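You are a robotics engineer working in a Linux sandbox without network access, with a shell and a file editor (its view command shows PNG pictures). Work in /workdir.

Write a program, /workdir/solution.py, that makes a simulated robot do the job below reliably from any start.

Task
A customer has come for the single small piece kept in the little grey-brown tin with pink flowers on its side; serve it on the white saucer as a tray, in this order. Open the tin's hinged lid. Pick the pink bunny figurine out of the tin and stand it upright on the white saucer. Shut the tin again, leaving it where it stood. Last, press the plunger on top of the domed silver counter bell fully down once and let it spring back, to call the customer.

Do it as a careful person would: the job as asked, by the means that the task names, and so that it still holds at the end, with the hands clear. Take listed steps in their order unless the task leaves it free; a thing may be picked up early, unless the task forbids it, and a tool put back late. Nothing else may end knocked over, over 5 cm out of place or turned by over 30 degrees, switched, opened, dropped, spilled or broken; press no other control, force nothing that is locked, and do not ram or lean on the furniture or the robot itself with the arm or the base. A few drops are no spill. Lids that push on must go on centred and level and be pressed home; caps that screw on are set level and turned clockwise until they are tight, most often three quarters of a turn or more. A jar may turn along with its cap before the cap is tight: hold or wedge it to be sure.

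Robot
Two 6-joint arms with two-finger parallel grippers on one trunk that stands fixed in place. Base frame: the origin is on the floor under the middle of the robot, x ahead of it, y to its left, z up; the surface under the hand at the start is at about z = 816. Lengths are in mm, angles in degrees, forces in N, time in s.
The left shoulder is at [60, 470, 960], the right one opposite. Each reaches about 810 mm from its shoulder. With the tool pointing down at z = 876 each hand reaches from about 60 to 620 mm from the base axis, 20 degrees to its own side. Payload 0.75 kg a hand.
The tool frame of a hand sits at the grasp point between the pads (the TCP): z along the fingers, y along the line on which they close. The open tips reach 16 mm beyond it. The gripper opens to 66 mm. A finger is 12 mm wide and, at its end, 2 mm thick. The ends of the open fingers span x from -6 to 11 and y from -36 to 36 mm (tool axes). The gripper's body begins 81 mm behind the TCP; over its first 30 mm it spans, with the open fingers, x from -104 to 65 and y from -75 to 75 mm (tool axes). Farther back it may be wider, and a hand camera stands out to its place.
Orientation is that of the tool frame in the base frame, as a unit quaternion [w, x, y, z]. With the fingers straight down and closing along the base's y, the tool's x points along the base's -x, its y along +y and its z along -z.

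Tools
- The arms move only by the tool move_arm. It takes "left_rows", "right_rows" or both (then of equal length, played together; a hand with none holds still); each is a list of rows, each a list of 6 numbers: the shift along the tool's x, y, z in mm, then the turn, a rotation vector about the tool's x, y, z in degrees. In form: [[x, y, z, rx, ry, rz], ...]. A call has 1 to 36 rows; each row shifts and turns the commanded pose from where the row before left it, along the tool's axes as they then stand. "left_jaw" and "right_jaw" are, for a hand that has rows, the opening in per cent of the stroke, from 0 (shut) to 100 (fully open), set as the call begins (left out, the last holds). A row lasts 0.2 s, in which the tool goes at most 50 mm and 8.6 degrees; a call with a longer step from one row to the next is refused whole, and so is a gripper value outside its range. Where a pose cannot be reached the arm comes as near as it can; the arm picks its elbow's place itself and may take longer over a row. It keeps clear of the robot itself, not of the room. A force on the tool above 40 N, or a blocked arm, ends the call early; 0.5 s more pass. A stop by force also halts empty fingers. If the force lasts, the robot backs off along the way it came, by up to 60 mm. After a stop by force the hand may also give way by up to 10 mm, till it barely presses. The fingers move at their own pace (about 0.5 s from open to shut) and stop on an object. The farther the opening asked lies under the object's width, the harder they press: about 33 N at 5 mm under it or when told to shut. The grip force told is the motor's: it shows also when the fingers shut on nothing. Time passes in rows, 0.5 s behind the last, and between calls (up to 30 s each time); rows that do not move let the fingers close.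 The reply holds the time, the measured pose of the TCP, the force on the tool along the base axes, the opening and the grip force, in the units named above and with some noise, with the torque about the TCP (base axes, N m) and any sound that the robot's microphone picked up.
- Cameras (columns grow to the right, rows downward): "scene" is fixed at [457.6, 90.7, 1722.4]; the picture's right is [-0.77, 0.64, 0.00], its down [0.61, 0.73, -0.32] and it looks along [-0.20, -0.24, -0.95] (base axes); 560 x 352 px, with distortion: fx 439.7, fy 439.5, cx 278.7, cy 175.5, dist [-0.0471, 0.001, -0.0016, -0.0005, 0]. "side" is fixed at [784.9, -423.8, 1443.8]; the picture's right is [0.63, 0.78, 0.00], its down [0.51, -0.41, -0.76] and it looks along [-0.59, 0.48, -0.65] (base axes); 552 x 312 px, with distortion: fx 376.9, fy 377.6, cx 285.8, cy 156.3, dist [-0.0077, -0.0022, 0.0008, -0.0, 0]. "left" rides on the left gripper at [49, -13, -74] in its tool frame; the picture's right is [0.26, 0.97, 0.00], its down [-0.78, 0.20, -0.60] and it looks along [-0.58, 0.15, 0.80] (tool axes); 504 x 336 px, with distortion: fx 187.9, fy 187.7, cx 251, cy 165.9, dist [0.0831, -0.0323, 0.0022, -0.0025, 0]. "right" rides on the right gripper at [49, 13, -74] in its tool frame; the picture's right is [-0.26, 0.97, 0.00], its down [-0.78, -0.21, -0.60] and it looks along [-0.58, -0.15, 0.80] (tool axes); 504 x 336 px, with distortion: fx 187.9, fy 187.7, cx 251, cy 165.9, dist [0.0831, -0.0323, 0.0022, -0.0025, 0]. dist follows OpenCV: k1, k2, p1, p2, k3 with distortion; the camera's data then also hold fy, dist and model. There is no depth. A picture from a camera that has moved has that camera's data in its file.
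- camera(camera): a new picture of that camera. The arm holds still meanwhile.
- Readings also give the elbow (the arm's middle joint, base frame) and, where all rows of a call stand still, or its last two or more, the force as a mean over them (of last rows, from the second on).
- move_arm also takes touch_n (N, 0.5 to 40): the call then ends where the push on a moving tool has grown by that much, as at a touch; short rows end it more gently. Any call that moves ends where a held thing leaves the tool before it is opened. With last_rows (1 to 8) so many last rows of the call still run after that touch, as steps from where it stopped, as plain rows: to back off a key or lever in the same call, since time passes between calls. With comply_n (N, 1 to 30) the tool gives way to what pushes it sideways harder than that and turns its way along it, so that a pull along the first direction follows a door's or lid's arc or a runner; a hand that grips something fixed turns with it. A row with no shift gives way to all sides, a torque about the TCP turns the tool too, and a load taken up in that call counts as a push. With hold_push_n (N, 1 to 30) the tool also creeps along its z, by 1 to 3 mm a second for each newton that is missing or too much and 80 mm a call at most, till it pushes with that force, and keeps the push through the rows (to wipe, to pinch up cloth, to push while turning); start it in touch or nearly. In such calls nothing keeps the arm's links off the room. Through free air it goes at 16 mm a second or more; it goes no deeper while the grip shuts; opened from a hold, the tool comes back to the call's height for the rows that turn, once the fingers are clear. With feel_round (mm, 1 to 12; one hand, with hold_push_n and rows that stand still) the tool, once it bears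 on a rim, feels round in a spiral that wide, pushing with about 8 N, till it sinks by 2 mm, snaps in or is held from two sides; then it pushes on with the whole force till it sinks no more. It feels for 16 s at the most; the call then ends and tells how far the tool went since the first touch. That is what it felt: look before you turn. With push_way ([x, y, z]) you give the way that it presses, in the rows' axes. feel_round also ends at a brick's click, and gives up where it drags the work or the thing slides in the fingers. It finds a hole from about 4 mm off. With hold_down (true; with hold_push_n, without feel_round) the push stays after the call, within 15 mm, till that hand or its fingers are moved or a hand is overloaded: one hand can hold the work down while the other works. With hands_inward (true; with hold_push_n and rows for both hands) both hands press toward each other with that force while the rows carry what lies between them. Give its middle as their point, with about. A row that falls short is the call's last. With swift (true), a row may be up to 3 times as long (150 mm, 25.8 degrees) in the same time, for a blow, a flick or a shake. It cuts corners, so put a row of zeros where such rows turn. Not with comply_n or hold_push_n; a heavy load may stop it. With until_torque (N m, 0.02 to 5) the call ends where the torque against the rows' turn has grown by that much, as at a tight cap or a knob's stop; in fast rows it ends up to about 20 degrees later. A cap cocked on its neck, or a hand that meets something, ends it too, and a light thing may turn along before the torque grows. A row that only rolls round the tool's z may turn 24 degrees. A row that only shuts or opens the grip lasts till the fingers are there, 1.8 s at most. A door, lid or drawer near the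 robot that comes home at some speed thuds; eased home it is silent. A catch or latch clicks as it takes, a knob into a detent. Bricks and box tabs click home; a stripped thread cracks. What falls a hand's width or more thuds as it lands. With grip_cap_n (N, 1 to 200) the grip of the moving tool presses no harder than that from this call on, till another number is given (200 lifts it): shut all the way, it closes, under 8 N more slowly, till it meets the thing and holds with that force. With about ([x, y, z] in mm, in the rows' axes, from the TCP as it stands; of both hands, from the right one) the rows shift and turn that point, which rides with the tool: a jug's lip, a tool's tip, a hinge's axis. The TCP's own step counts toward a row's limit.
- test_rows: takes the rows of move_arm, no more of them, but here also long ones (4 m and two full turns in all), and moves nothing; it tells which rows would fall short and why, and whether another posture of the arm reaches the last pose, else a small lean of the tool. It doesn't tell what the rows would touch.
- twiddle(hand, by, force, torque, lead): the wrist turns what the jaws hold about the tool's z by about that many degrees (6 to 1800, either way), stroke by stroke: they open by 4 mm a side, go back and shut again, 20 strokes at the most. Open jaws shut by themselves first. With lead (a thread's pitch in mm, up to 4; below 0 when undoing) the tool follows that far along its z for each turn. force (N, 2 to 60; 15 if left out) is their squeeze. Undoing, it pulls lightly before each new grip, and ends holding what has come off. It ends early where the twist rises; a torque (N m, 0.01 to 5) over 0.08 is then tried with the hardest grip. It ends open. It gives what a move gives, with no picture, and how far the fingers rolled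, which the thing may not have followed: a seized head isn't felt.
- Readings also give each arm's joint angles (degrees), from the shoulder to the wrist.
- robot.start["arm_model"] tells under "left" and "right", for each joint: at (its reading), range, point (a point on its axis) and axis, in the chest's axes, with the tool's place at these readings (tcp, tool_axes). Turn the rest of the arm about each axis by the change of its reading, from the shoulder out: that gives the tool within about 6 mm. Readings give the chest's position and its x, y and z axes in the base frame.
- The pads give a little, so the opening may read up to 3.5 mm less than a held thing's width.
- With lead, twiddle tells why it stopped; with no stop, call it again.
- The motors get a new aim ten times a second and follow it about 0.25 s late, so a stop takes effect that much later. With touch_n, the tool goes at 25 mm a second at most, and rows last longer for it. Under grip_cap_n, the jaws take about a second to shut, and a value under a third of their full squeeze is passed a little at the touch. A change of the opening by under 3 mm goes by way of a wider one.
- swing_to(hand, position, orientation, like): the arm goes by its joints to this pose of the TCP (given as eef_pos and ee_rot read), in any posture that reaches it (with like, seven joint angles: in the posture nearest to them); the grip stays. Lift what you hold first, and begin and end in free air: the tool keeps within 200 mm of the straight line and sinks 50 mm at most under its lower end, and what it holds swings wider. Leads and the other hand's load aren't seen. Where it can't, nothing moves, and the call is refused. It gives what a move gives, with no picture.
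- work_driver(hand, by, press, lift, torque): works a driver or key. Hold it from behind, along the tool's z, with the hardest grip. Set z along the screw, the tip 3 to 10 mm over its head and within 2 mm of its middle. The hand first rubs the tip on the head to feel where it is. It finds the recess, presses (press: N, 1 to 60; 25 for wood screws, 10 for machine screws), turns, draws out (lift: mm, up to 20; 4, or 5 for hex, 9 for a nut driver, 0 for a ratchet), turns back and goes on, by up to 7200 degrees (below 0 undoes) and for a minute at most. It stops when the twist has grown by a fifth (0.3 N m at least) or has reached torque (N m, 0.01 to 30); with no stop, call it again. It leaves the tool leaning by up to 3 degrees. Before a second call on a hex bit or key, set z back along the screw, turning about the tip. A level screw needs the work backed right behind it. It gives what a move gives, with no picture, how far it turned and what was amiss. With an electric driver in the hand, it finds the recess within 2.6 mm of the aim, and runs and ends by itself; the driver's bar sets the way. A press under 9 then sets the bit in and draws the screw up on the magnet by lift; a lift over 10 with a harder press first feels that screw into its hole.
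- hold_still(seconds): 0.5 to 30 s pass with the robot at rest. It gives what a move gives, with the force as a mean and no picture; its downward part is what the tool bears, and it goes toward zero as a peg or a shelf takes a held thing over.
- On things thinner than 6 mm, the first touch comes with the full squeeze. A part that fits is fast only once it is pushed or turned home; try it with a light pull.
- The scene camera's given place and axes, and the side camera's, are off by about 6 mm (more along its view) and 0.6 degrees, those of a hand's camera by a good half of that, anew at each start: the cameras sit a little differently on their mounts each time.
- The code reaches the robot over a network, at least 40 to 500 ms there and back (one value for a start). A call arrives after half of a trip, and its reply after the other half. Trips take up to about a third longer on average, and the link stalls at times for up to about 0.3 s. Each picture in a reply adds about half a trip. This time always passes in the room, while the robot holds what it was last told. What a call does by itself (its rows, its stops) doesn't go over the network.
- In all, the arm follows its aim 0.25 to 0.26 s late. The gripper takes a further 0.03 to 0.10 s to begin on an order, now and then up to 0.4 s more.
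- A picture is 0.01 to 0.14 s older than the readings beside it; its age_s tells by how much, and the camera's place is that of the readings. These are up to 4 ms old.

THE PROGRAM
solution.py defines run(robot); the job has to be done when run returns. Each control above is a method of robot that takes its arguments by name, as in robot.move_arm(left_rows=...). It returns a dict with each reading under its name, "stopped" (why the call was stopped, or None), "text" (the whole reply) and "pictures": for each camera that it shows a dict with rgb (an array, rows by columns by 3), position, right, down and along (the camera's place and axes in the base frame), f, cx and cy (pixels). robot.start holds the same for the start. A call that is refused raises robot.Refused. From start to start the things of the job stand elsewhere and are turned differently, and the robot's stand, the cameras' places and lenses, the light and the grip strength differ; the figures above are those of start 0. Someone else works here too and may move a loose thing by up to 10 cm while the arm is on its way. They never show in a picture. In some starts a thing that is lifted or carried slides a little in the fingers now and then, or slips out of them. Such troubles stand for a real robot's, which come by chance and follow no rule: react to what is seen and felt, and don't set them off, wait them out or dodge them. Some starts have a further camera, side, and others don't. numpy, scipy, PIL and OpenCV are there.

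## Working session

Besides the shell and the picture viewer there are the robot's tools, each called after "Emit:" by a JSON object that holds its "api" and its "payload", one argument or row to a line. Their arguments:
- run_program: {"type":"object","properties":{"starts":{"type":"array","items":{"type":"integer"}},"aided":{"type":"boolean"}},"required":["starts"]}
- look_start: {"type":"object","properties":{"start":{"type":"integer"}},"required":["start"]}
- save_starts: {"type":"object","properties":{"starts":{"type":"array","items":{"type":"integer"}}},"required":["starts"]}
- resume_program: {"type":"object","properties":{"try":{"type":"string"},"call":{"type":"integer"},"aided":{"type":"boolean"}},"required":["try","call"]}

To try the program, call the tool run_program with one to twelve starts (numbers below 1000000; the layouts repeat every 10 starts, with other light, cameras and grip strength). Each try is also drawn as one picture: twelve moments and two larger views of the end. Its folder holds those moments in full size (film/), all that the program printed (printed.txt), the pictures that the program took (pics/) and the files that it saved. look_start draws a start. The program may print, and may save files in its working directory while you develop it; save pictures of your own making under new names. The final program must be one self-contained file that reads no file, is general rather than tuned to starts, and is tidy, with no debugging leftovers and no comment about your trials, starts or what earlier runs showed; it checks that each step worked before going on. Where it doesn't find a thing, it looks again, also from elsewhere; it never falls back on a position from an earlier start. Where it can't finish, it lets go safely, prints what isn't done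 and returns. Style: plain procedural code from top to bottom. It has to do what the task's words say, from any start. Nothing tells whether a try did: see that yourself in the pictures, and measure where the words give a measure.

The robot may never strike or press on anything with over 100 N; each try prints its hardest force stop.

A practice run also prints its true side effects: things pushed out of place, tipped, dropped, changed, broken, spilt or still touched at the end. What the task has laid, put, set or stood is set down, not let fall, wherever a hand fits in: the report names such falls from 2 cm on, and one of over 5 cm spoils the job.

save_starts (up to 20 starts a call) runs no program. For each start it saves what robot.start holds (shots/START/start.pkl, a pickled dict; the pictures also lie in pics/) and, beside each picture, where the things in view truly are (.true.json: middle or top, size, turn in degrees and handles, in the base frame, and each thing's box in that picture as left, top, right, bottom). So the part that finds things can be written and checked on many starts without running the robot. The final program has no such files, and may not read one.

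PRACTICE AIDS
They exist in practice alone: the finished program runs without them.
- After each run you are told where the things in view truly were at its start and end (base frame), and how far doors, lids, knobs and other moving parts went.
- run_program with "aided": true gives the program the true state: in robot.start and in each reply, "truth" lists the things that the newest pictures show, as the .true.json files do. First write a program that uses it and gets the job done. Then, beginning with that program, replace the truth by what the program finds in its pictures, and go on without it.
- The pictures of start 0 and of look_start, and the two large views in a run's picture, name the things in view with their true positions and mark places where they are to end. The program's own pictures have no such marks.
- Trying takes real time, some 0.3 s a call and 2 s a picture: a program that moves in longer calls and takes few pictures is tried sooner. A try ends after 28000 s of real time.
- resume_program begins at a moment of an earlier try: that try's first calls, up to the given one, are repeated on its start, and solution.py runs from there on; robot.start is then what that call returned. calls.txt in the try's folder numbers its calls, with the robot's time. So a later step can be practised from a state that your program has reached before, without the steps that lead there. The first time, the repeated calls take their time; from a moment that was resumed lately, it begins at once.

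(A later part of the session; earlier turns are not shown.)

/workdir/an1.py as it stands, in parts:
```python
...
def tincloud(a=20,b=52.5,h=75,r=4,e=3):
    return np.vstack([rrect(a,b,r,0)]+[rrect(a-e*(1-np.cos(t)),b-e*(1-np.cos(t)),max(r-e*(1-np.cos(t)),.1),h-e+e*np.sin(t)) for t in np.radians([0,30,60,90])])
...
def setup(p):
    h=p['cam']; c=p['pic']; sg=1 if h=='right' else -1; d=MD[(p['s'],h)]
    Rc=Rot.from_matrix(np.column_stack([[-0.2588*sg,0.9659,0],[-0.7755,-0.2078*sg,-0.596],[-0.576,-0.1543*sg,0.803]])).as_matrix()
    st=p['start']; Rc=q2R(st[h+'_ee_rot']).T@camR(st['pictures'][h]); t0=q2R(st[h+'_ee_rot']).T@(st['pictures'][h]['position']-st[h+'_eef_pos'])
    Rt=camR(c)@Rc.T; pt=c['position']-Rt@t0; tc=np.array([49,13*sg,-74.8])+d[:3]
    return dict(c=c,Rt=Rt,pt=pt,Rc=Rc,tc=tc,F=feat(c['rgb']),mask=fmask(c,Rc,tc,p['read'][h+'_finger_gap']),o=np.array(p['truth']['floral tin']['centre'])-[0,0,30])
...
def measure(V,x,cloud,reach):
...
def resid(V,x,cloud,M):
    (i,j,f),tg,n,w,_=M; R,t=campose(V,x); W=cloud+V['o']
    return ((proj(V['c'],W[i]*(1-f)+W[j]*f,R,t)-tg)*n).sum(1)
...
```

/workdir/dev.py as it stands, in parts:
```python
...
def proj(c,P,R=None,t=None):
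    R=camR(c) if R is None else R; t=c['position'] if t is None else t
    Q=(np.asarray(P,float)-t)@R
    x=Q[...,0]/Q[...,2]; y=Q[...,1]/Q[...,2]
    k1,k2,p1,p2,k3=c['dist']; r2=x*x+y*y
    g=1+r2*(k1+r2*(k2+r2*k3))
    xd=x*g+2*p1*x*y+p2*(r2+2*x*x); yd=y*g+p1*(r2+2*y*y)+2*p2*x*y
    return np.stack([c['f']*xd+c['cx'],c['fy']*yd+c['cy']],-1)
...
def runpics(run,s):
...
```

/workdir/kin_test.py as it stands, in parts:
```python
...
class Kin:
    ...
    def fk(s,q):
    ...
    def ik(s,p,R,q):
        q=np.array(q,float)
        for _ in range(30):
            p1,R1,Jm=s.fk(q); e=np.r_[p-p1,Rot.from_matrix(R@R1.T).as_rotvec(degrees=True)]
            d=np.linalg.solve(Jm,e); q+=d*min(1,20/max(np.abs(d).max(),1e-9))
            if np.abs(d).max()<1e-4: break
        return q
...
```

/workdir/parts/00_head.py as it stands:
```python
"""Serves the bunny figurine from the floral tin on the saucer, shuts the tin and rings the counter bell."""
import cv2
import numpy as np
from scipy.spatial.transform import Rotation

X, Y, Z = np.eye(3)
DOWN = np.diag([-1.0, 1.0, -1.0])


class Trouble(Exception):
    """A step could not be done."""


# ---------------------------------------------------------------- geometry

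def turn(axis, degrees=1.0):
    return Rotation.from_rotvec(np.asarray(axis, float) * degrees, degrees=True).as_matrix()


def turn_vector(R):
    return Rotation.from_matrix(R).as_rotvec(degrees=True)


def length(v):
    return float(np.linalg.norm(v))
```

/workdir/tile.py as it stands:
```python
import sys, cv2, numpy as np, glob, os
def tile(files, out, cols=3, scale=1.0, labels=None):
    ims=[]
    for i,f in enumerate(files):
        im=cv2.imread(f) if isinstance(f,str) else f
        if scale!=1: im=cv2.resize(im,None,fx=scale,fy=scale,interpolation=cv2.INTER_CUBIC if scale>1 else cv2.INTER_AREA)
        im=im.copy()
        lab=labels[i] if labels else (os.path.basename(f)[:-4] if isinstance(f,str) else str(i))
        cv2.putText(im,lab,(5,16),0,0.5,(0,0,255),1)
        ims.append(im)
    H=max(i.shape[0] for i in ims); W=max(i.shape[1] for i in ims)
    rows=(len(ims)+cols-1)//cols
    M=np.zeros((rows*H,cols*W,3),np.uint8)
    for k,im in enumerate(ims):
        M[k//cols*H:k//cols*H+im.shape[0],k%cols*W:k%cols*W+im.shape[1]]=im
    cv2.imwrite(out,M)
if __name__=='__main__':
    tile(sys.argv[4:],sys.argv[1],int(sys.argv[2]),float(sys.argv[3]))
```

View /workdir/viz/a.png

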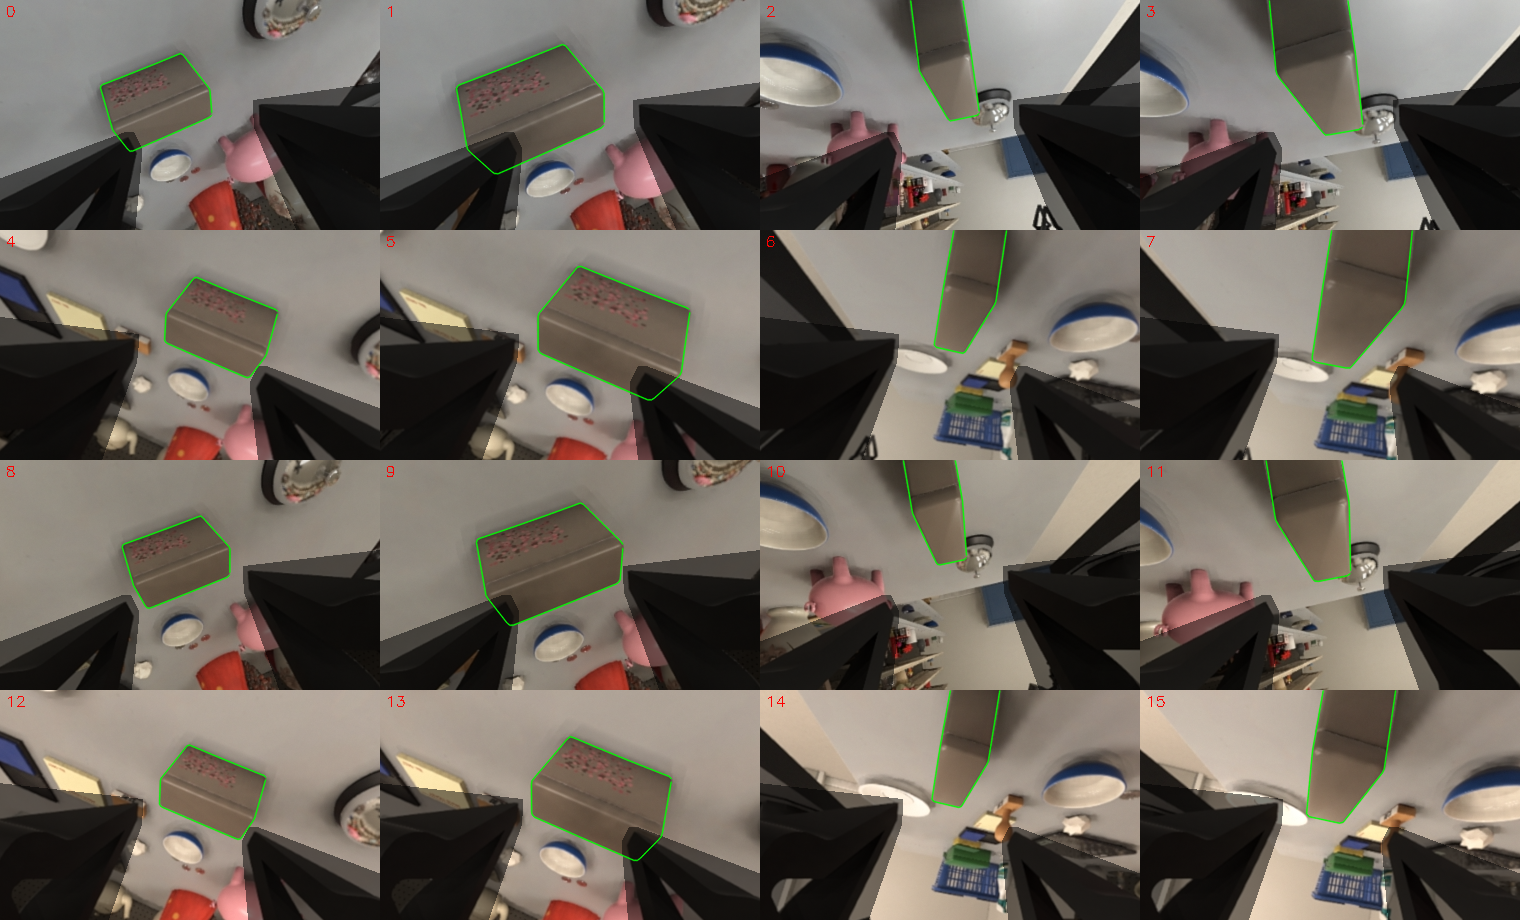

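```bash
cd /workdir; cat > an2.py <<'EOF'
from an1 import *
from kin_test import Kin,J
out=pickle.load(open('an1.pkl','rb')); X={(s,c,n):x for s,c,n,x in out}
G={}
for s in list(range(10)):
    for p in runpics('006',s):
        if (s,p['cam'],p['note']) in X:
            V=setup(p); V['x']=X[(s,p['cam'],p['note'])]; k=Kin(p['start'],p['cam']); V['k']=k; V['note']=p['note']
            V['q']=k.ik(V['pt'],V['Rt'],np.array(p['read'][p['cam']+'_joint angles'])[J]); G.setdefault((s,p['cam']),[]).append(V)
def torque(V):
    p,R,Jm=V['k'].fk(V['q']); return p
def xof(V,dq):
    p,R,_=V['k'].fk(V['q']+dq); return np.r_[V['Rt'].T@(p-V['pt']),Rot.from_matrix(V['Rt'].T@R).as_rotvec(degrees=True)]
def shape(g): return tincloud(g[0],g[1],g[2],g[3],g[4])+[g[5],0,0]
g=np.array([20,52.5,75,4,3,0.]); DQ={k:np.zeros(6) for k in G}
for it in range(3):
    A=[];b=[]
    for gi,(key,Vs) in enumerate(G.items()):
        for vi,V in enumerate(Vs):
            cl=shape(g)
            M=measure(V,V['x'],cl,1.5); r0=resid(V,V['x'],cl,M); w=np.sqrt(M[3]/(1+(r0/.5)**2))/0.7
            Jx=np.column_stack([(resid(V,V['x']+e*1e-3,cl,M)-r0)/1e-3 for e in np.eye(6)])
            Jg=np.column_stack([(resid(V,V['x'],shape(g+e*1e-2),M)-r0)/1e-2 for e in np.eye(6)])
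            x0=xof(V,DQ[key]); Jq=np.column_stack([(xof(V,DQ[key]+e*1e-2)-x0)/1e-2 for e in np.eye(6)])
            n=6+6*len(G)+6*4*len(G); o=6+6*len(G)+6*(4*gi+vi)
            B=np.zeros((len(r0)+6,n)); B[:-6,:6]=Jg*w[:,None]; B[:-6,o:o+6]=Jx*w[:,None]
            sg=np.array([1,1,1,.4,.4,.4]); B[-6:,o:o+6]=np.diag(1/sg); B[-6:,6+6*gi:12+6*gi]=-Jq/sg[:,None]
            A.append(B); b.append(np.r_[r0*w,(V['x']-x0)/sg])
    A=np.vstack(A); b=np.concatenate(b); dx=-np.linalg.solve(A.T@A+np.eye(n)*1e-2,A.T@b)
    g=g+dx[:6]; print(g)
    for gi,(key,Vs) in enumerate(G.items()):
        DQ[key]=DQ[key]+dx[6+6*gi:12+6*gi]
        for vi,V in enumerate(Vs): o=6+6*len(G)+6*(4*gi+vi); V['x']=V['x']+dx[o:o+6]
for key,Vs in G.items():
    print(key,DQ[key],' dev',np.abs([V['x']-xof(V,DQ[key]) for V in Vs]).max(0))
print(np.mean(list(DQ.values()),0),np.std(list(DQ.values()),0))
EOF
time python3 an2.py
```

```text
[19.94 52.57 71.2   4.92  1.52  5.39]
[19.98 52.66 70.89  5.11  1.19  6.78]
[19.99 52.69 70.81  5.17  1.07  7.38]
(0, 'right') [-0.73 -0.14 -0.    0.6  -0.72 -0.55]  dev [0.52 0.55 0.46 0.16 0.31 0.16]
(0, 'left') [-1.36  1.06 -1.59  0.96  1.79 -2.17]  dev [0.41 0.45 0.41 0.22 0.12 0.14]
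(1, 'right') [-1.18  0.54 -0.48  1.35  0.03 -1.84]  dev [0.3  0.63 0.79 0.37 0.2  0.1 ]
(1, 'left') [-0.98  0.1  -0.68  1.67 -0.34  0.09]  dev [0.24 0.51 0.51 0.15 0.22 0.17]
(2, 'right') [-0.52  1.66 -2.36 -1.53  2.8   1.47]  dev [0.9  1.1  0.47 0.47 0.18 0.13]
(2, 'left') [ 0.29  0.01 -0.15 -0.94 -2.12  1.32]  dev [0.29 0.23 0.59 0.36 0.05 0.11]
(3, 'right') [ 0.37 -0.31  0.88 -1.05 -3.24 -0.47]  dev [0.35 0.22 0.56 0.34 0.14 0.25]
(3, 'left') [ 0.24  0.73 -1.25 -1.79 -0.14 -0.37]  dev [0.77 0.52 0.41 0.31 0.3  0.24]
(4, 'right') [ 0.59  1.27 -1.76 -3.39  1.15 -0.16]  dev [0.44 0.51 0.4  0.41 0.2  0.08]
(4, 'left') [-2.58 -0.21 -0.11  5.71 -0.31  1.44]  dev [0.32 0.34 0.34 0.14 0.12 0.11]
(5, 'right') [ 1.52  0.95 -1.68 -5.53  0.06 -1.75]  dev [0.57 0.73 0.37 0.21 0.31 0.2 ]
(5, 'left') [-0.37  1.6  -2.57 -2.01  2.27  1.15]  dev [0.85 0.79 0.24 0.19 0.46 0.37]
(6, 'right') [-1.51  0.15 -0.43  2.18  0.44 -3.35]  dev [0.38 0.61 0.73 0.38 0.38 0.26]
(6, 'left') [-1.38  0.49 -1.12  1.69  1.2  -3.55]  dev [0.58 0.69 0.48 0.27 0.21 0.06]
(7, 'right') [-2.22  0.8  -1.99  3.9   2.42 -5.69]  dev [0.68 0.99 0.34 0.22 0.36 0.29]
(7, 'left') [-0.83  0.62 -1.48  0.36  0.72 -1.87]  dev [0.41 0.51 0.63 0.4  0.13 0.2 ]
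(8, 'right') [-0.47 -0.25 -0.13  1.01 -1.14  2.96]  dev [0.23 0.49 0.56 0.4  0.15 0.44]
(8, 'left') [-0.08  1.32 -2.04 -1.88  1.32 -3.31]  dev [0.51 0.33 0.44 0.43 0.29 0.38]
(9, 'right') [-1.06  0.55 -1.21  1.17  0.8  -3.03]  dev [0.33 0.37 0.41 0.18 0.38 0.24]
(9, 'left') [ 0.06 -0.39  0.58 -0.39 -2.44 -4.02]  dev [0.32 0.64 0.96 0.08 0.16 0.25]
[-0.61  0.53 -0.98  0.1   0.23 -1.19] [0.96 0.63 0.95 2.46 1.58 2.19]
real	0m4.552s
user	0m4.447s
sys	0m0.709s
```

```bash
cd /workdir; sed -i 's/+\[g\[5\],0,0\]/+[0*g[5],0,0]/; s/for it in range(3)/for it in range(5)/' an2.py; echo "pickle.dump(DQ,open('dq.pkl','wb'))
D=np.array(list(DQ.values())); D[1::2]*=[-1,1,1,-1,1,-1]; print(np.cov(D.T))
ims=[]
for key in ((0,'right'),(5,'right'),(3,'left')):
  for V in G[key][1::2]:
    R,t=campose(V,V['x']); im=cv2.resize(V['c']['rgb'][...,::-1],None,fx=4,fy=4,interpolation=cv2.INTER_CUBIC)
    W=shape(g)+V['o']; i,j,f=sil(W,R,t); u=proj(V['c'],W[i]*(1-f)+W[j]*f,R,t)
    for a in u: cv2.circle(im,tuple(((a+.5)*4).astype(int)),1,(0,255,0),-1)
    for a in proj(V['c'],np.vstack([np.linspace([-20,-48,60],[-20,48,60],12),np.linspace([-16,-52.5,60],[16,-52.5,60],6),np.linspace([-16,52.5,60],[16,52.5,60],6)])+V['o'],R,t): cv2.circle(im,tuple(((a+.5)*4).astype(int)),2,(0,0,255),-1)
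    x,y=np.clip((u.min(0)+u.max(0))/2*4-[330,290],0,2000).astype(int); ims.append(im[y:y+580,x:x+660])
tile(ims[:4],'viz/a.png',2,1)
" >> an2.py; python3 an2.py
```

```text
[19.86 52.38 71.07  4.72  1.14  0.  ]
[19.88 52.45 70.75  4.88  0.76  0.  ]
[19.89 52.46 70.66  4.94  0.63  0.  ]
[19.89 52.46 70.6   4.96  0.56  0.  ]
[19.88 52.44 70.57  4.95  0.5   0.  ]
(0, 'right') [-0.18 -0.87  1.09  0.64 -1.03 -0.11]  dev [0.35 0.61 0.65 0.28 0.27 0.27]
(0, 'left') [-0.84  0.42 -0.55  1.02  1.58 -1.75]  dev [0.23 0.45 0.57 0.31 0.1  0.11]
(1, 'right') [-0.71 -0.24  0.86  1.4  -0.29 -1.44]  dev [0.45 0.81 0.88 0.5  0.33 0.19]
(1, 'left') [-0.48 -0.7   0.56  1.65 -0.67  0.51]  dev [0.39 0.75 0.76 0.11 0.2  0.3 ]
(2, 'right') [ 0.01  0.95 -1.31 -1.49  2.56  1.89]  dev [0.51 0.66 0.43 0.42 0.13 0.07]
(2, 'left') [ 0.81 -0.62  0.86 -0.9  -2.32  1.77]  dev [0.31 0.46 0.5  0.51 0.13 0.25]
(3, 'right') [ 0.9  -0.99  1.94 -1.   -3.5  -0.03]  dev [0.23 0.39 0.73 0.39 0.11 0.33]
(3, 'left') [ 0.79  0.04 -0.19 -1.77 -0.41  0.09]  dev [0.58 0.73 0.59 0.21 0.22 0.33]
(4, 'right') [ 1.15  0.55 -0.7  -3.38  0.88  0.25]  dev [0.28 0.57 0.36 0.44 0.17 0.15]
(4, 'left') [-2.08 -0.88  0.99  5.82 -0.58  1.89]  dev [0.65 0.59 0.3  0.14 0.28 0.13]
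(5, 'right') [ 2.02  0.13 -0.35 -5.52 -0.3  -1.36]  dev [0.41 0.64 0.64 0.33 0.22 0.28]
(5, 'left') [ 0.14  0.78 -1.24 -2.    1.91  1.47]  dev [0.62 0.58 0.38 0.29 0.37 0.21]
(6, 'right') [-0.99 -0.51  0.64  2.27  0.2  -2.93]  dev [0.34 0.37 0.67 0.43 0.29 0.31]
(6, 'left') [-0.83 -0.25 -0.01  1.73  0.89 -3.2 ]  dev [0.4  0.83 0.59 0.3  0.17 0.14]
(7, 'right') [-1.8  -0.17 -0.29  3.94  2.1  -5.34]  dev [0.79 0.46 0.32 0.18 0.26 0.38]
(7, 'left') [-0.36 -0.37  0.14  0.31  0.2  -1.59]  dev [0.45 0.84 0.6  0.44 0.18 0.1 ]
(8, 'right') [ 0.07 -0.91  0.9   1.06 -1.42  3.41]  dev [0.42 0.39 0.61 0.47 0.1  0.38]
(8, 'left') [ 0.48  0.62 -0.94 -1.84  1.02 -2.91]  dev [0.49 0.5  0.36 0.57 0.2  0.18]
(9, 'right') [-0.57 -0.25  0.09  1.2   0.46 -2.65]  dev [0.48 0.45 0.39 0.23 0.3  0.32]
(9, 'left') [ 0.55 -1.17  1.84 -0.36 -2.77 -3.69]  dev [0.43 0.79 1.16 0.19 0.11 0.39]
[-0.1  -0.22  0.22  0.14 -0.07 -0.79] [0.98 0.62 0.91 2.47 1.57 2.21]
[[ 1.    0.01 -0.   -2.39 -0.16  0.62]
 [ 0.01  0.4  -0.56  0.01  0.84  0.04]
 [-0.   -0.56  0.87 -0.04 -1.35  0.03]
 [-2.39  0.01 -0.04  6.41  0.42 -1.03]
 [-0.16  0.84 -1.35  0.42  2.6  -0.55]
 [ 0.62  0.04  0.03 -1.03 -0.55  5.81]]
```

View /workdir/viz/a.png

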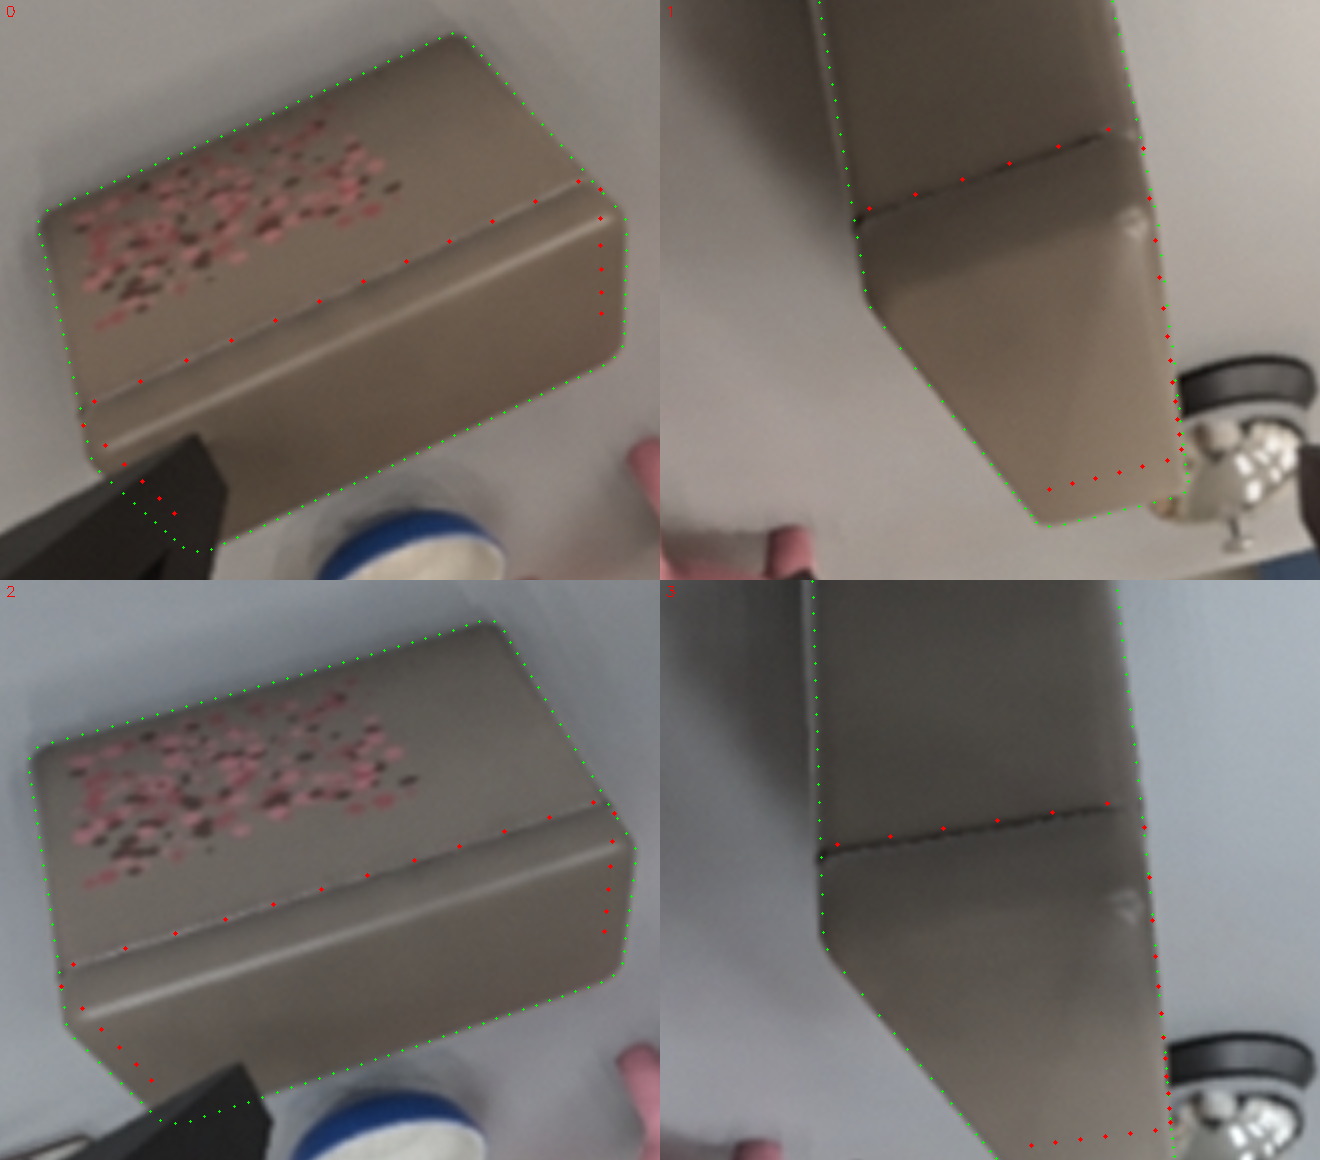

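```bash
cd /workdir; cat > z3.py <<'EOF'
from dev import *
ims=[];L=[];b=[]
for s in list(range(10))+[11,12]:
  P=runpics('006',s)
  for p in P:
    if p['cam']=='scene': ims.append(p['pic']['rgb'][...,::-1]); L.append(str(s))
    if p['note'] in('bell','bellfar') and s in (0,3,5,7):
      c=p['pic']; u=proj(c,np.array(p['truth']['counter bell']['centre'])); x,y=np.clip(u.astype(int)-[65,65],0,[374,206])
      b.append(cv2.resize(c['rgb'][y:y+130,x:x+130,::-1],None,fx=3,fy=3,interpolation=cv2.INTER_CUBIC))
tile(ims,'viz/a.png',3,1,L); tile(b,'viz/b.png',4,1)
EOF
python3 z3.py
```

```text
(no output)
```

View /workdir/viz/a.png

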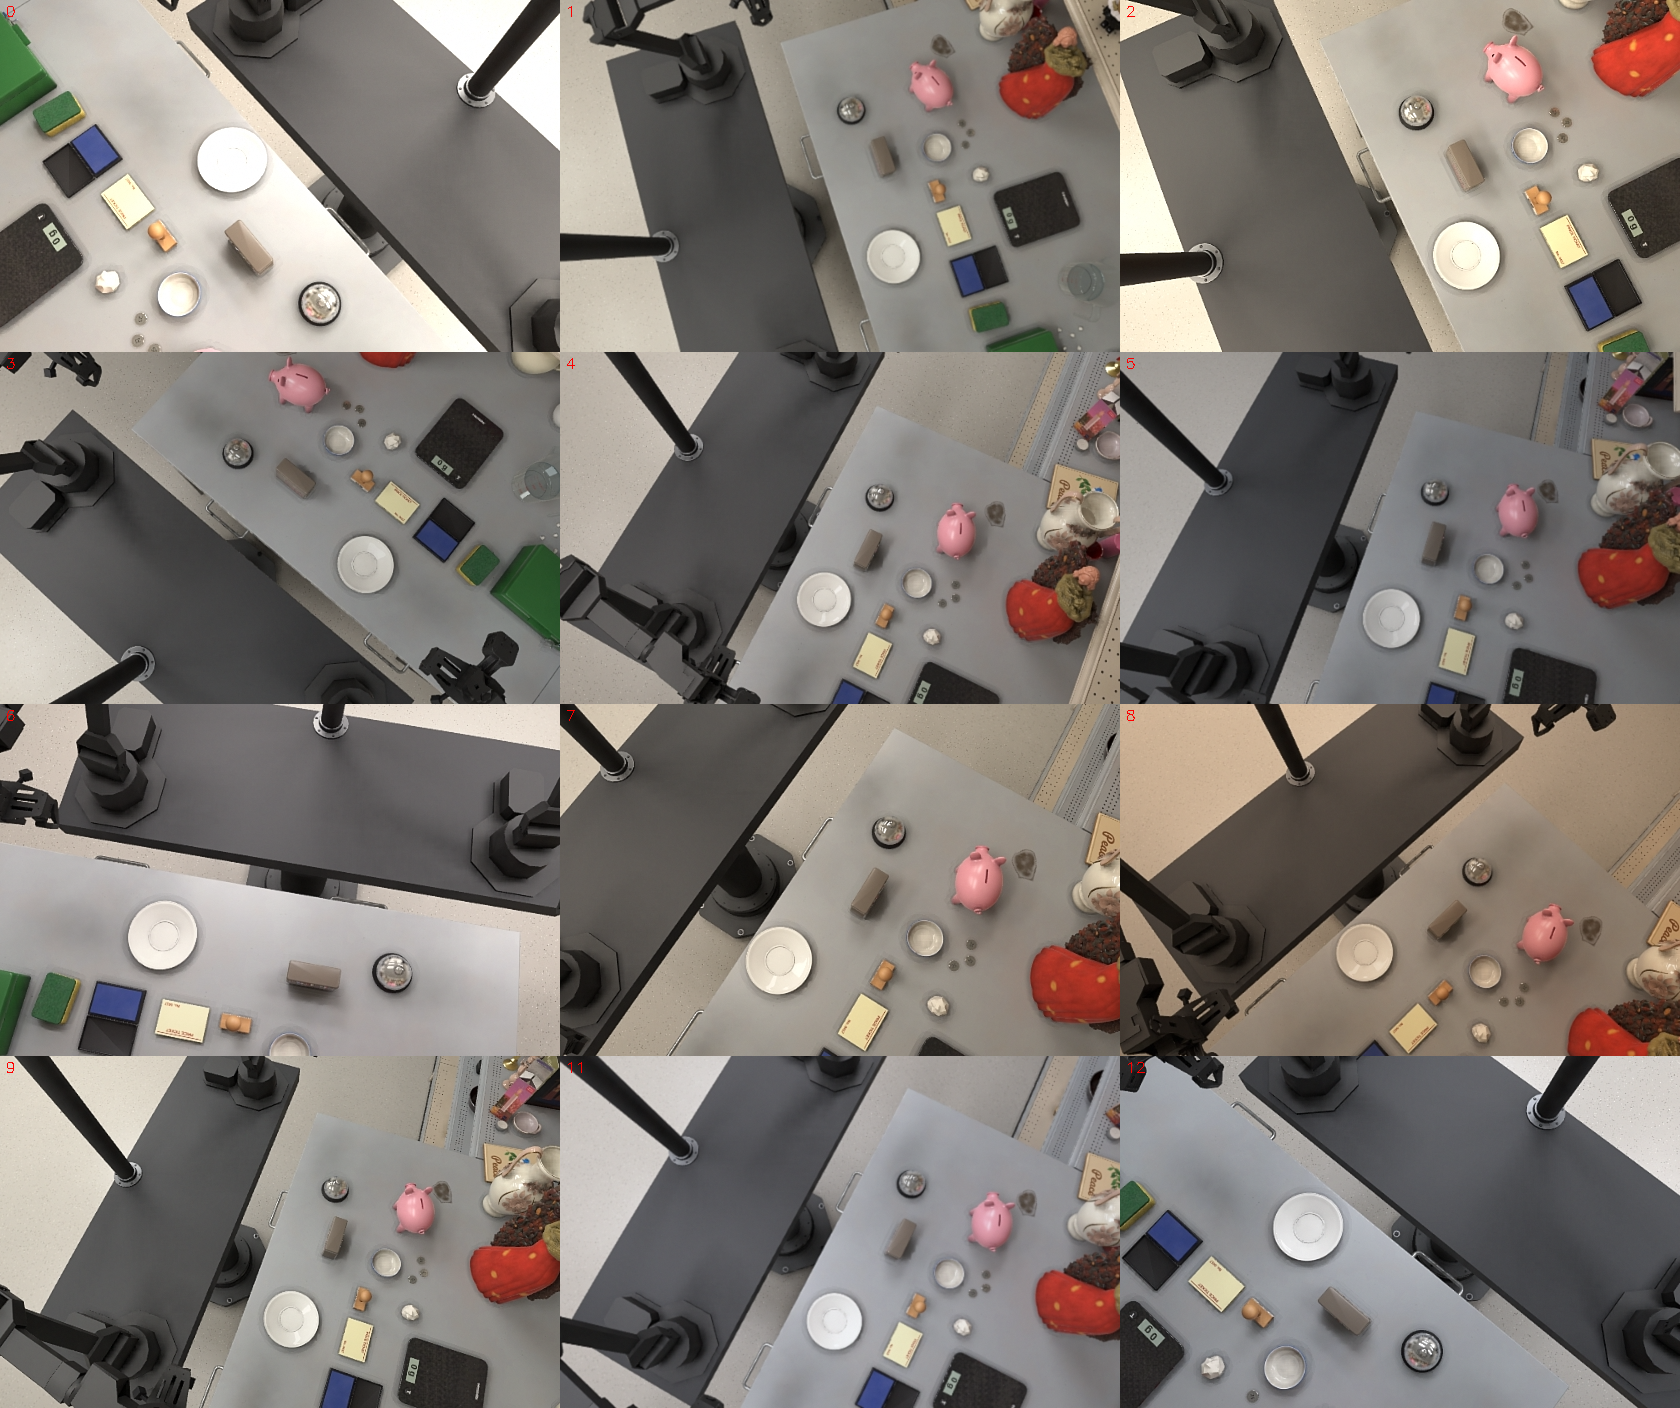

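View /workdir/viz/b.png

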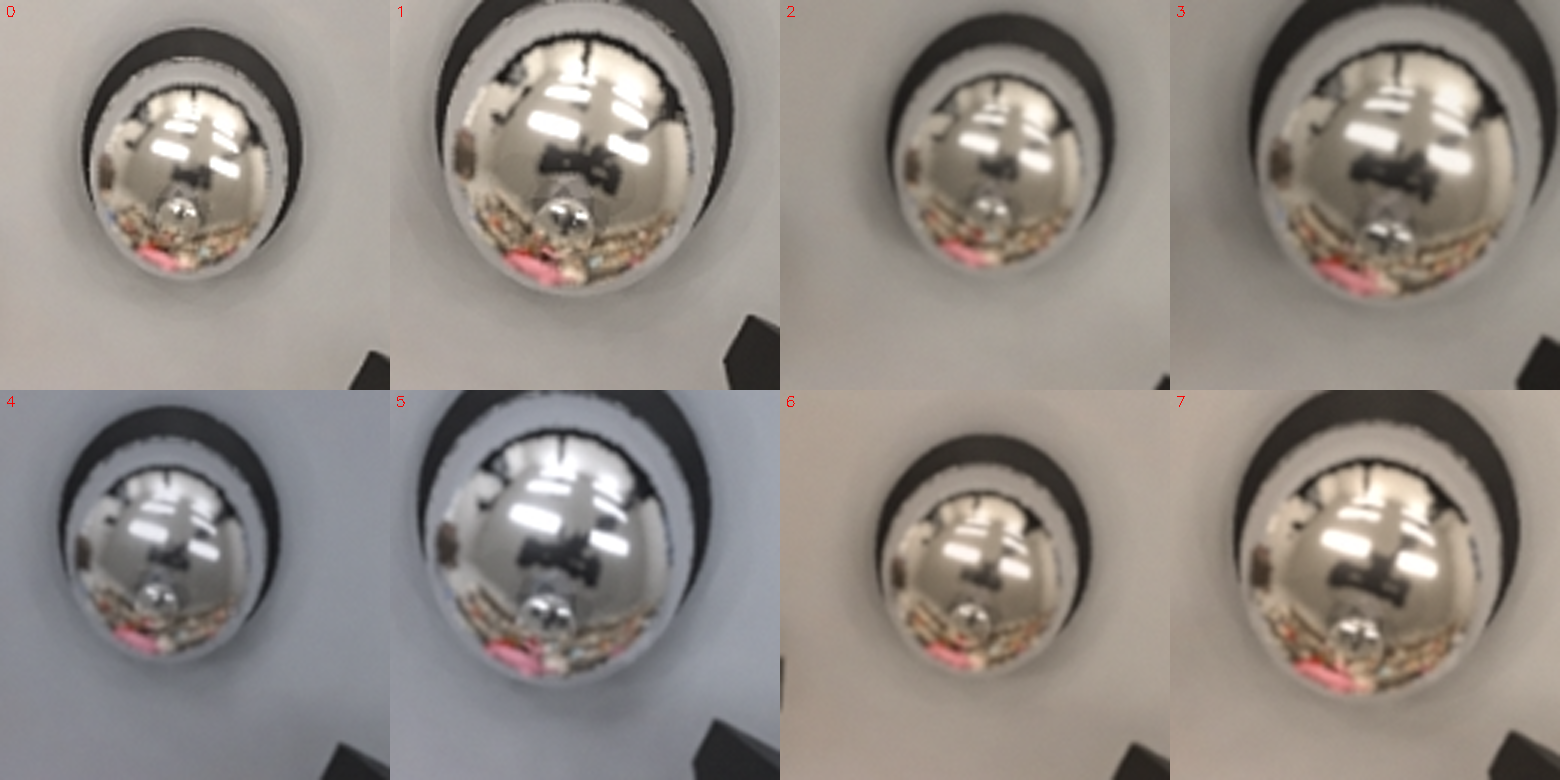

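```bash
cd /workdir; cat > parts/05_shapes.py <<'EOF'

# ---------------------------------------------------------------- the shapes of the things
# A pose is [x, y, z of the foot's middle, tilt about x, tilt about y, turn, the lid's angle].
# An edge is a row of five vectors: a point, the step to the next one, the way to its lighter side,
# and the normals of the two faces that meet in it.

TABLE = 816.0
TIN_HALF = np.array([19.9, 52.4])
TIN_RIM, TIN_TOP, TIN_WALL = 60.0, 70.7, 2.0
HINGE = np.array([20.0, 0.0, TIN_RIM])
SAUCER_WELL = 9.0
PLUNGER_TOP, PLUNGER_TRAVEL = 60.0, 6.0


def frame(pose):
    return pose[:3], turn([pose[3], pose[4], 0]) @ turn(Z, pose[5])


def placed(edges, origin, R):
    edges = edges @ R.T
    edges[:, 0] += origin
    return edges


def stretch(a, b, lighter, faces=(Z, -Z), spacing=4.0):
    """Edges along a straight line; with opposite faces they show from every side."""
    count = max(1, round(length(b - a) / spacing))
    step = (b - a) / count
    return [[a + step * (i + 0.5), step, lighter, *faces] for i in range(count)]


def sides(half, chamfer):
    """Start, end and outward normal of each side of a rectangle with cut corners."""
    (a, b), c = half, chamfer
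    corners = np.array([[a, c - b, 0], [a, b - c, 0], [a - c, b, 0], [c - a, b, 0]])
    corners = np.vstack([corners, -corners])
    return [(p, q, np.cross(q - p, Z) / length(q - p)) for p, q in zip(corners, np.roll(corners, -1, 0))]


def case(low, high, mouth=None):
    """The outer edges of a piece of the tin, and the inner edge of its rim at the height `mouth`."""
    edges, walls = [], sides(TIN_HALF, 3.2)
    for (a, b, out), (_, _, before) in zip(walls, walls[-1:] + walls):
        edges += stretch(a + low * Z, b + low * Z, out - Z, (out, -Z))
        edges += stretch(a + high * Z, b + high * Z, out + Z, (out, Z))
        edges += stretch(a + low * Z, a + high * Z, out + before, (out, before))
    if mouth is not None:
        for a, b, out in sides(TIN_HALF - TIN_WALL, 2.2):
            edges += stretch(a + mouth * Z, b + mouth * Z, out)
    return np.array(edges)


def ring(radius, height, lighter, slope=None):
    """A level circle, lighter outside (1) or inside (-1); with a slope it is the foot of a wall that must be in view."""
    edges = []
    for angle in np.linspace(0, 360, round(radius * 1.5), endpoint=False):
        out = turn(Z, angle) @ X
        faces = (Z, -Z) if slope is None else (out + slope * Z, -Z)
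        edges.append([radius * out + height * Z, 4.2 * np.cross(Z, out), lighter * out, *faces])
    return np.array(edges)


SHUT_EDGES, BODY_EDGES, LID_EDGES = case(0, TIN_TOP), case(0, TIN_RIM, TIN_RIM), case(TIN_RIM, TIN_TOP, TIN_RIM)
SAUCER_EDGES = ring(74.5, 19.0, -1)
BELL_EDGES = np.vstack([ring(43.0, 0.0, 1, 0.25), ring(38.0, 17.0, -1, 0.25)])


def lid_frame(pose):
    origin, R = frame(pose)
    swung = R @ turn(Y, pose[6])
    return origin + R @ HINGE - swung @ HINGE, swung


def shut_tin_shape(pose):
    return placed(SHUT_EDGES, *frame(pose)), []


def open_tin_shape(pose):
    """Edges, and the boxes (origin, axes, foot, top) that may hide them."""
    body, lid = frame(pose), lid_frame(pose)
    return (np.vstack([placed(BODY_EDGES, *body), placed(LID_EDGES, *lid)]),
            [(*body, 0, TIN_RIM), (*lid, TIN_RIM, TIN_TOP)])


def ramp(value, zero, one):
    return np.clip((value - zero) / (one - zero), 0, 1)


# `likeness` rates the step in log brightness and log warmth from an edge's darker side to its lighter one.
SHUT_TIN = {'name': 'tin', 'shape': shut_tin_shape, 'turns': True, 'lid': False, 'margin': 6.0,
            'likeness': lambda light, warm: ramp(light, 0.0, 0.15) * ramp(-warm, 0.03, 0.12) * ramp(-warm, 0.7, 0.45)}
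OPEN_TIN = dict(SHUT_TIN, shape=open_tin_shape, lid=True)
SAUCER = {'name': 'saucer', 'shape': lambda pose: (placed(SAUCER_EDGES, *frame(pose)), []),
          'turns': False, 'lid': False, 'margin': 8.0,
          'likeness': lambda light, warm: ramp(light, 0.03, 0.14) * ramp(np.abs(warm), 0.25, 0.12)}
BELL = {'name': 'bell', 'shape': lambda pose: (placed(BELL_EDGES, *frame(pose)), []),
        'turns': False, 'lid': False, 'margin': 3.5,
        'likeness': lambda light, warm: ramp(light, 0.15, 0.6) * ramp(np.abs(warm), 0.5, 0.25)}

EOF
cat > parts/20_vision.py <<'EOF'

# ---------------------------------------------------------------- finding shapes in pictures

def camera_axes(picture):
    return Rotation.from_matrix(np.column_stack([picture['right'], picture['down'], picture['along']])).as_matrix()


def make_view(picture):
    rgb = cv2.GaussianBlur(np.asarray(picture['rgb'], np.float32), (0, 0), 0.8) + 4
    return {'picture': picture, 'rgb': rgb, 'R': camera_axes(picture), 't': np.array(picture['position'], float),
            'tone': np.dstack([np.log(rgb.mean(2)), np.log(rgb[..., 0] / rgb[..., 2])]),
            'free': np.pad(np.ones(np.array(rgb.shape[:2]) - 6, bool), 3)}


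def project(view, local):
    """Pixels of points that are given in the camera's own axes."""
    picture = view['picture']
    k1, k2, p1, p2, k3 = picture.get('dist', np.zeros(5))
    x, y, depth = np.moveaxis(local, -1, 0)
    depth = np.maximum(depth, np.hypot(x, y) / 1.8 + 1e-6)
    x, y = x / depth, y / depth
    r2 = x * x + y * y
    swell = 1 + r2 * (k1 + r2 * (k2 + r2 * k3))
    return np.stack([picture['cx'] + picture['f'] * (x * swell + 2 * p1 * x * y + p2 * (r2 + 2 * x * x)),
                     picture['cy'] + picture.get('fy', picture['f']) * (y * swell + 2 * p2 * x * y + p1 * (r2 + 2 * y * y))], -1)


def pixel_values(image, pixels):
    columns = np.clip(np.rint(pixels[..., 0]).astype(int), 0, image.shape[1] - 1)
    return image[np.clip(np.rint(pixels[..., 1]).astype(int), 0, image.shape[0] - 1), columns]


def showing(points, edges, boxes, eye):
    """Which of the edges at these points stand out as seen from the eye."""
    rays = eye - points
    shows = (rays * edges[:, 3]).sum(-1) * (rays * edges[:, 4]).sum(-1) < 0
    for origin, R, foot, top in boxes:
        start, way = (edges[:, 0] - origin) @ R, rays @ R + 1e-9
        near, far = (np.r_[1 - TIN_HALF, foot + 0.7] - start) / way, (np.r_[TIN_HALF - 1, top - 0.7] - start) / way
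        shows &= np.maximum(np.minimum(near, far).max(-1), 0) > np.maximum(near, far).min(-1)
    return shows


def search(view, thing, poses, radius, step):
    """Tries the poses at the places of a grid round them; gives the best pose and its score from 0 to 1."""
    ticks = np.arange(-(radius // step), radius // step + 1) * step
    shifts = np.array([[x, y, 0] for x in ticks for y in ticks if np.hypot(x, y) <= radius], np.float32)
    best = (poses[0], 0.0)
    for pose in poses:
        edges, boxes = thing['shape'](pose)
        edges = edges[::1 + len(edges) // 90].astype(np.float32)
        points = edges[:, 0] + shifts[:, None]
        shows = showing(points, edges, boxes, view['t'])
        across = edges[:, 2] * thing['margin'] / np.linalg.norm(edges[:, 2], axis=1, keepdims=True)
        light, dark = (project(view, (points + way * across - view['t']) @ view['R']) for way in (1, -1))
        seen = shows & pixel_values(view['free'], light) & pixel_values(view['free'], dark)
        likeness = thing['likeness'](*np.moveaxis(pixel_values(view['tone'], light) - pixel_values(view['tone'], dark), -1, 0))
        scores = (likeness * seen).sum(1) / np.maximum(seen.sum(1), 0.7 * shows.sum(1) + 1)
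        if scores.max() > best[1]:
            top = scores > scores.max() - 0.02
            top &= np.linalg.norm(shifts - shifts[scores.argmax()], axis=1) < 15
            best = (pose + np.r_[shifts[top].mean(0), 0, 0, 0, 0], float(scores.max()))
    return best


def nearest_steps(view, pixels, normals, reach):
    """For each pixel, how far along its normal the likeliest step in colour lies, and how clear that is."""
    offsets = np.arange(-2 * reach - 1, 2 * reach + 1.1, 0.25)
    spots = (pixels[:, None] + normals[:, None] * offsets[:, None]).astype(np.float32)
    colours = cv2.remap(view['rgb'], spots, None, cv2.INTER_LINEAR, borderMode=cv2.BORDER_REPLICATE)
    steps, offsets = (colours[:, 8:] - colours[:, :-8]) / colours.mean((1, 2), keepdims=True), offsets[4:-4]
    light, warm = steps.mean(2), 2 * (steps[..., 0] - steps[..., 2])
    strength = np.hypot(light, warm) * np.where(light > warm, 1.0, 0.4)
    best = (np.minimum(strength, 0.25 + 0.1 * strength) * np.exp(-(offsets / reach) ** 2 / 4)).argmax(1)
    return offsets[best], ramp(strength[np.arange(len(best)), best], 0.02, 0.09)


def fit_edges(view, scene, start, expected, information):
    """Adjusts the numbers of scene(numbers) -> (edges, boxes, camera axes, camera place) to the picture.

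    Gives the numbers, their information matrix, and the share of the edges in view that the picture bears out.
    """
    def pixels_of(numbers, use, part=1, amount=0.0):
        edges, _, R, t = scene(numbers)
        return project(view, (edges[use, 0] + amount * edges[use, part] - t) @ R)

    numbers, total, support = np.array(start, float), information, 0.0
    for reach in (7, 7, 4, 4, 2.5, 2.5, 1.5, 1.5):
        edges, boxes, R, t = scene(numbers)
        use = showing(edges[:, 0], edges, boxes, t) & pixel_values(view['free'], project(view, (edges[:, 0] - t) @ R))
        if use.sum() < 15:
            return numbers, information, 0.0
        pixels = pixels_of(numbers, use)
        along, lighter = (10 * (pixels_of(numbers, use, part, 0.1) - pixels) for part in (1, 2))
        spans = np.linalg.norm(along, axis=1) + 1e-9
        normals = along[:, ::-1] * [1, -1] / spans[:, None]
        normals *= np.sign((normals * lighter).sum(1))[:, None]
        misses, clearness = nearest_steps(view, pixels, normals, reach)
        slopes = np.column_stack([((pixels_of(numbers + 0.01 * unit, use) - pixels) * normals).sum(1) * 100
                                  for unit in np.eye(len(numbers))])
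        sizes, change = np.minimum(spans / 4, 1), np.zeros(len(numbers))
        for tolerance in (0.8, 0.4, 0.3, 0.3):
            weights = sizes * clearness / (1 + ((misses - slopes @ change) / (tolerance * reach)) ** 2) / (0.6 * reach) ** 2
            total = information + slopes.T @ (slopes * weights[:, None])
            change = np.linalg.solve(total, slopes.T @ (weights * misses) + information @ (expected - numbers))
        numbers += change
        support = (sizes * clearness * (np.abs(misses - slopes @ change) < 1.2)).sum() / sizes.sum()
    return numbers, total, float(support)

EOF
cat > tv1.py <<'EOF'
from dev import *
import time
np.set_printoptions(suppress=True, precision=2, linewidth=200)
exec(''.join(open('parts/'+f).read() for f in ('00_head.py','05_shapes.py','10_motion.py','20_vision.py')))
NAMES={'tin':'floral tin','saucer':'saucer','bell':'counter bell'}
def survey(view,thing):
    turns=range(-90,90,15) if thing['turns'] else [0]
    pose,sc=search(view,thing,[np.array([450,0,TABLE,0,0,t,0.]) for t in turns],480,thing['margin']*1.2)
    return search(view,thing,[pose+[0,0,0,0,0,t,0] for t in (range(-12,13,4) if thing['turns'] else [0])],10,2)
if __name__=='__main__':
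  for s in list(range(10))+[11,12]:
    for p in runpics('006',s):
        if p['cam'] in('scene','side'):
            v=make_view(p['pic']); o=''
            for th in (SHUT_TIN,SAUCER,BELL):
                t0=time.time(); pose,sc=survey(v,th); dt=time.time()-t0
                tr=np.array(p['truth'][NAMES[th['name']]]['centre'][:2])
                v2=dict(v,free=v['free'].copy()); u=proj(p['pic'],np.r_[tr,840]); m=v2['free'].astype(np.uint8); cv2.circle(m,tuple(u.astype(int)),int(90*p['pic']['f']/np.linalg.norm(v['t']-np.r_[tr,840])),0,-1); v2['free']=m>0
                p2,s2=survey(v2,th)
                o+=f" {th['name']} {pose[:2]-tr} {pose[5]:.0f} {sc:.2f}/{s2:.2f} {dt:.1f}s |"
            print(s,p['cam'],o)
EOF
time python3 tv1.py
```

```text
0 scene  tin [-6.  -5.6] 0 0.73/0.58 5.1s | saucer [-2.  -7.2] 0 0.92/0.53 0.2s | bell [-8.47 -5.27] 0 0.78/0.44 1.8s |
0 side  tin [ 6.2 -6. ] 4 0.93/0.53 5.3s | saucer [-3.33 -7.73] 0 0.92/0.51 0.2s | bell [  5.  -10.8] 0 0.91/0.36 1.7s |
1 scene  tin [  8.8 -17. ] 0 0.63/0.44 4.8s | saucer [ -0.81 -19.08] 0 1.00/0.52 0.2s | bell [  2.53 -17.73] 0 0.64/0.35 1.7s |
1 side  tin [-2.6  3.4] 0 0.93/0.60 4.8s | saucer [-8.09  2.22] 0 1.00/0.49 0.2s | bell [-3.2  3.6] 0 0.89/0.36 1.7s |
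2 scene  tin [ 9.4 -1.4] 0 0.78/0.47 4.9s | saucer [13.27 -1.2 ] 0 1.00/0.52 0.2s | bell [13.2  0.6] 0 0.84/0.40 1.6s |
2 side  tin [ 2.2 -3.4] 0 0.95/0.56 4.9s | saucer [-0.2   0.93] 0 0.79/0.58 0.2s | bell [ 1.2 -2.9] 0 0.90/0.47 1.8s |
3 scene  tin [-1.  11.2] 0 0.74/0.45 4.6s | saucer [-0.59 14.55] 0 1.00/0.53 0.2s | bell [ 0.6 12.6] 0 0.79/0.40 1.6s |
3 side  tin [ 3.  -3.6] -8 1.00/0.50 4.8s | saucer [ 2.93 -4.6 ] 0 1.00/0.64 0.2s | bell [ 1.8 -2. ] 0 0.94/0.62 1.6s |
4 scene  tin [-5.   8.8] -4 0.76/0.46 5.0s | saucer [-6.47  6.84] 0 1.00/0.49 0.2s | bell [-3.4  8. ] 0 0.79/0.31 1.8s |
4 side  tin [-3.67 -3.73] 0 0.89/0.44 4.9s | saucer [-7.53 -4.27] 0 1.00/0.48 0.2s | bell [-5.6 -2.4] 0 0.92/0.35 1.8s |
5 scene  tin [5.27 0.67] 0 0.64/0.42 5.0s | saucer [ 4.87 -0.66] 0 1.00/0.50 0.2s | bell [ 3.87 -1.33] 0 0.78/0.46 1.8s |
5 side  tin [-0.4  0. ] 4 0.92/0.42 6.8s | saucer [-3.6  2.6] 0 0.98/0.48 0.2s | bell [ 0.5 -0.5] 0 0.94/0.50 1.9s |
6 scene  tin [ 6.4 -5.8] 0 0.70/0.56 6.4s | saucer [ 6.  -9.8] 0 1.00/0.53 0.3s | bell [ 5.67 -8.  ] 0 0.80/0.33 2.0s |
6 side  tin [-7.   6.4] 0 0.80/0.47 5.4s | saucer [-7.25  3.85] 0 0.82/0.63 0.2s | bell [-8.8  2.6] 0 0.57/0.47 1.7s |
7 scene  tin [-8.2 -2.8] -4 0.74/0.45 5.1s | saucer [-9.43 -2.87] 0 1.00/0.57 0.2s | bell [-5.8 -8.9] 0 0.84/0.37 2.0s |
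7 side  tin [-9.4 -8.8] 0 0.95/0.63 5.3s | saucer [-15.82 -10.17] 0 1.00/0.56 0.3s | bell [-8.  -6.8] 0 0.85/0.36 1.7s |
8 scene  tin [0.2 8.2] -4 0.77/0.63 5.9s | saucer [-1.22  8.07] 0 1.00/0.47 0.2s | bell [2.8 4.4] 0 0.81/0.34 1.7s |
8 side  tin [-3. -1.] 0 0.99/0.43 5.4s | saucer [-10.93  -2.25] 0 1.00/0.53 0.2s | bell [-7.7 -2. ] 0 0.69/0.44 1.9s |
9 scene  tin [-9.8  5. ] 4 0.67/0.50 5.8s | saucer [-12.88   2.51] 0 1.00/0.53 0.2s | bell [-15.7   0.2] 0 0.86/0.37 1.8s |
9 side  tin [4.6 2. ] 4 0.98/0.48 5.7s | saucer [1.28 0.06] 0 1.00/0.58 0.2s | bell [5.3 3.7] 0 0.93/0.50 1.6s |
11 scene  tin [-4.6  4.4] 4 0.64/0.43 4.9s | saucer [-13.08   4.28] 0 1.00/0.51 0.2s | bell [-7.2  1.6] 0 0.76/0.38 1.6s |
11 side  tin [-1.93  6.27] 0 0.93/0.70 4.9s | saucer [-7.26  5.72] 0 1.00/0.49 0.2s | bell [1.77 3.27] 0 0.91/0.35 1.6s |
12 scene  tin [6.2 1.6] 0 0.76/0.36 4.8s | saucer [ 0.88 -0.45] 0 1.00/0.51 0.2s | bell [2.8 1.8] 0 0.91/0.44 1.6s |
12 side  tin [-9.65 -4.95] -4 1.00/0.62 4.7s | saucer [ -6.42 -10.89] 0 0.73/0.61 0.2s | bell [-11.8 -10.8] 0 0.83/0.37 1.7s |
real	5m34.023s
user	4m48.120s
sys	0m45.738s
```

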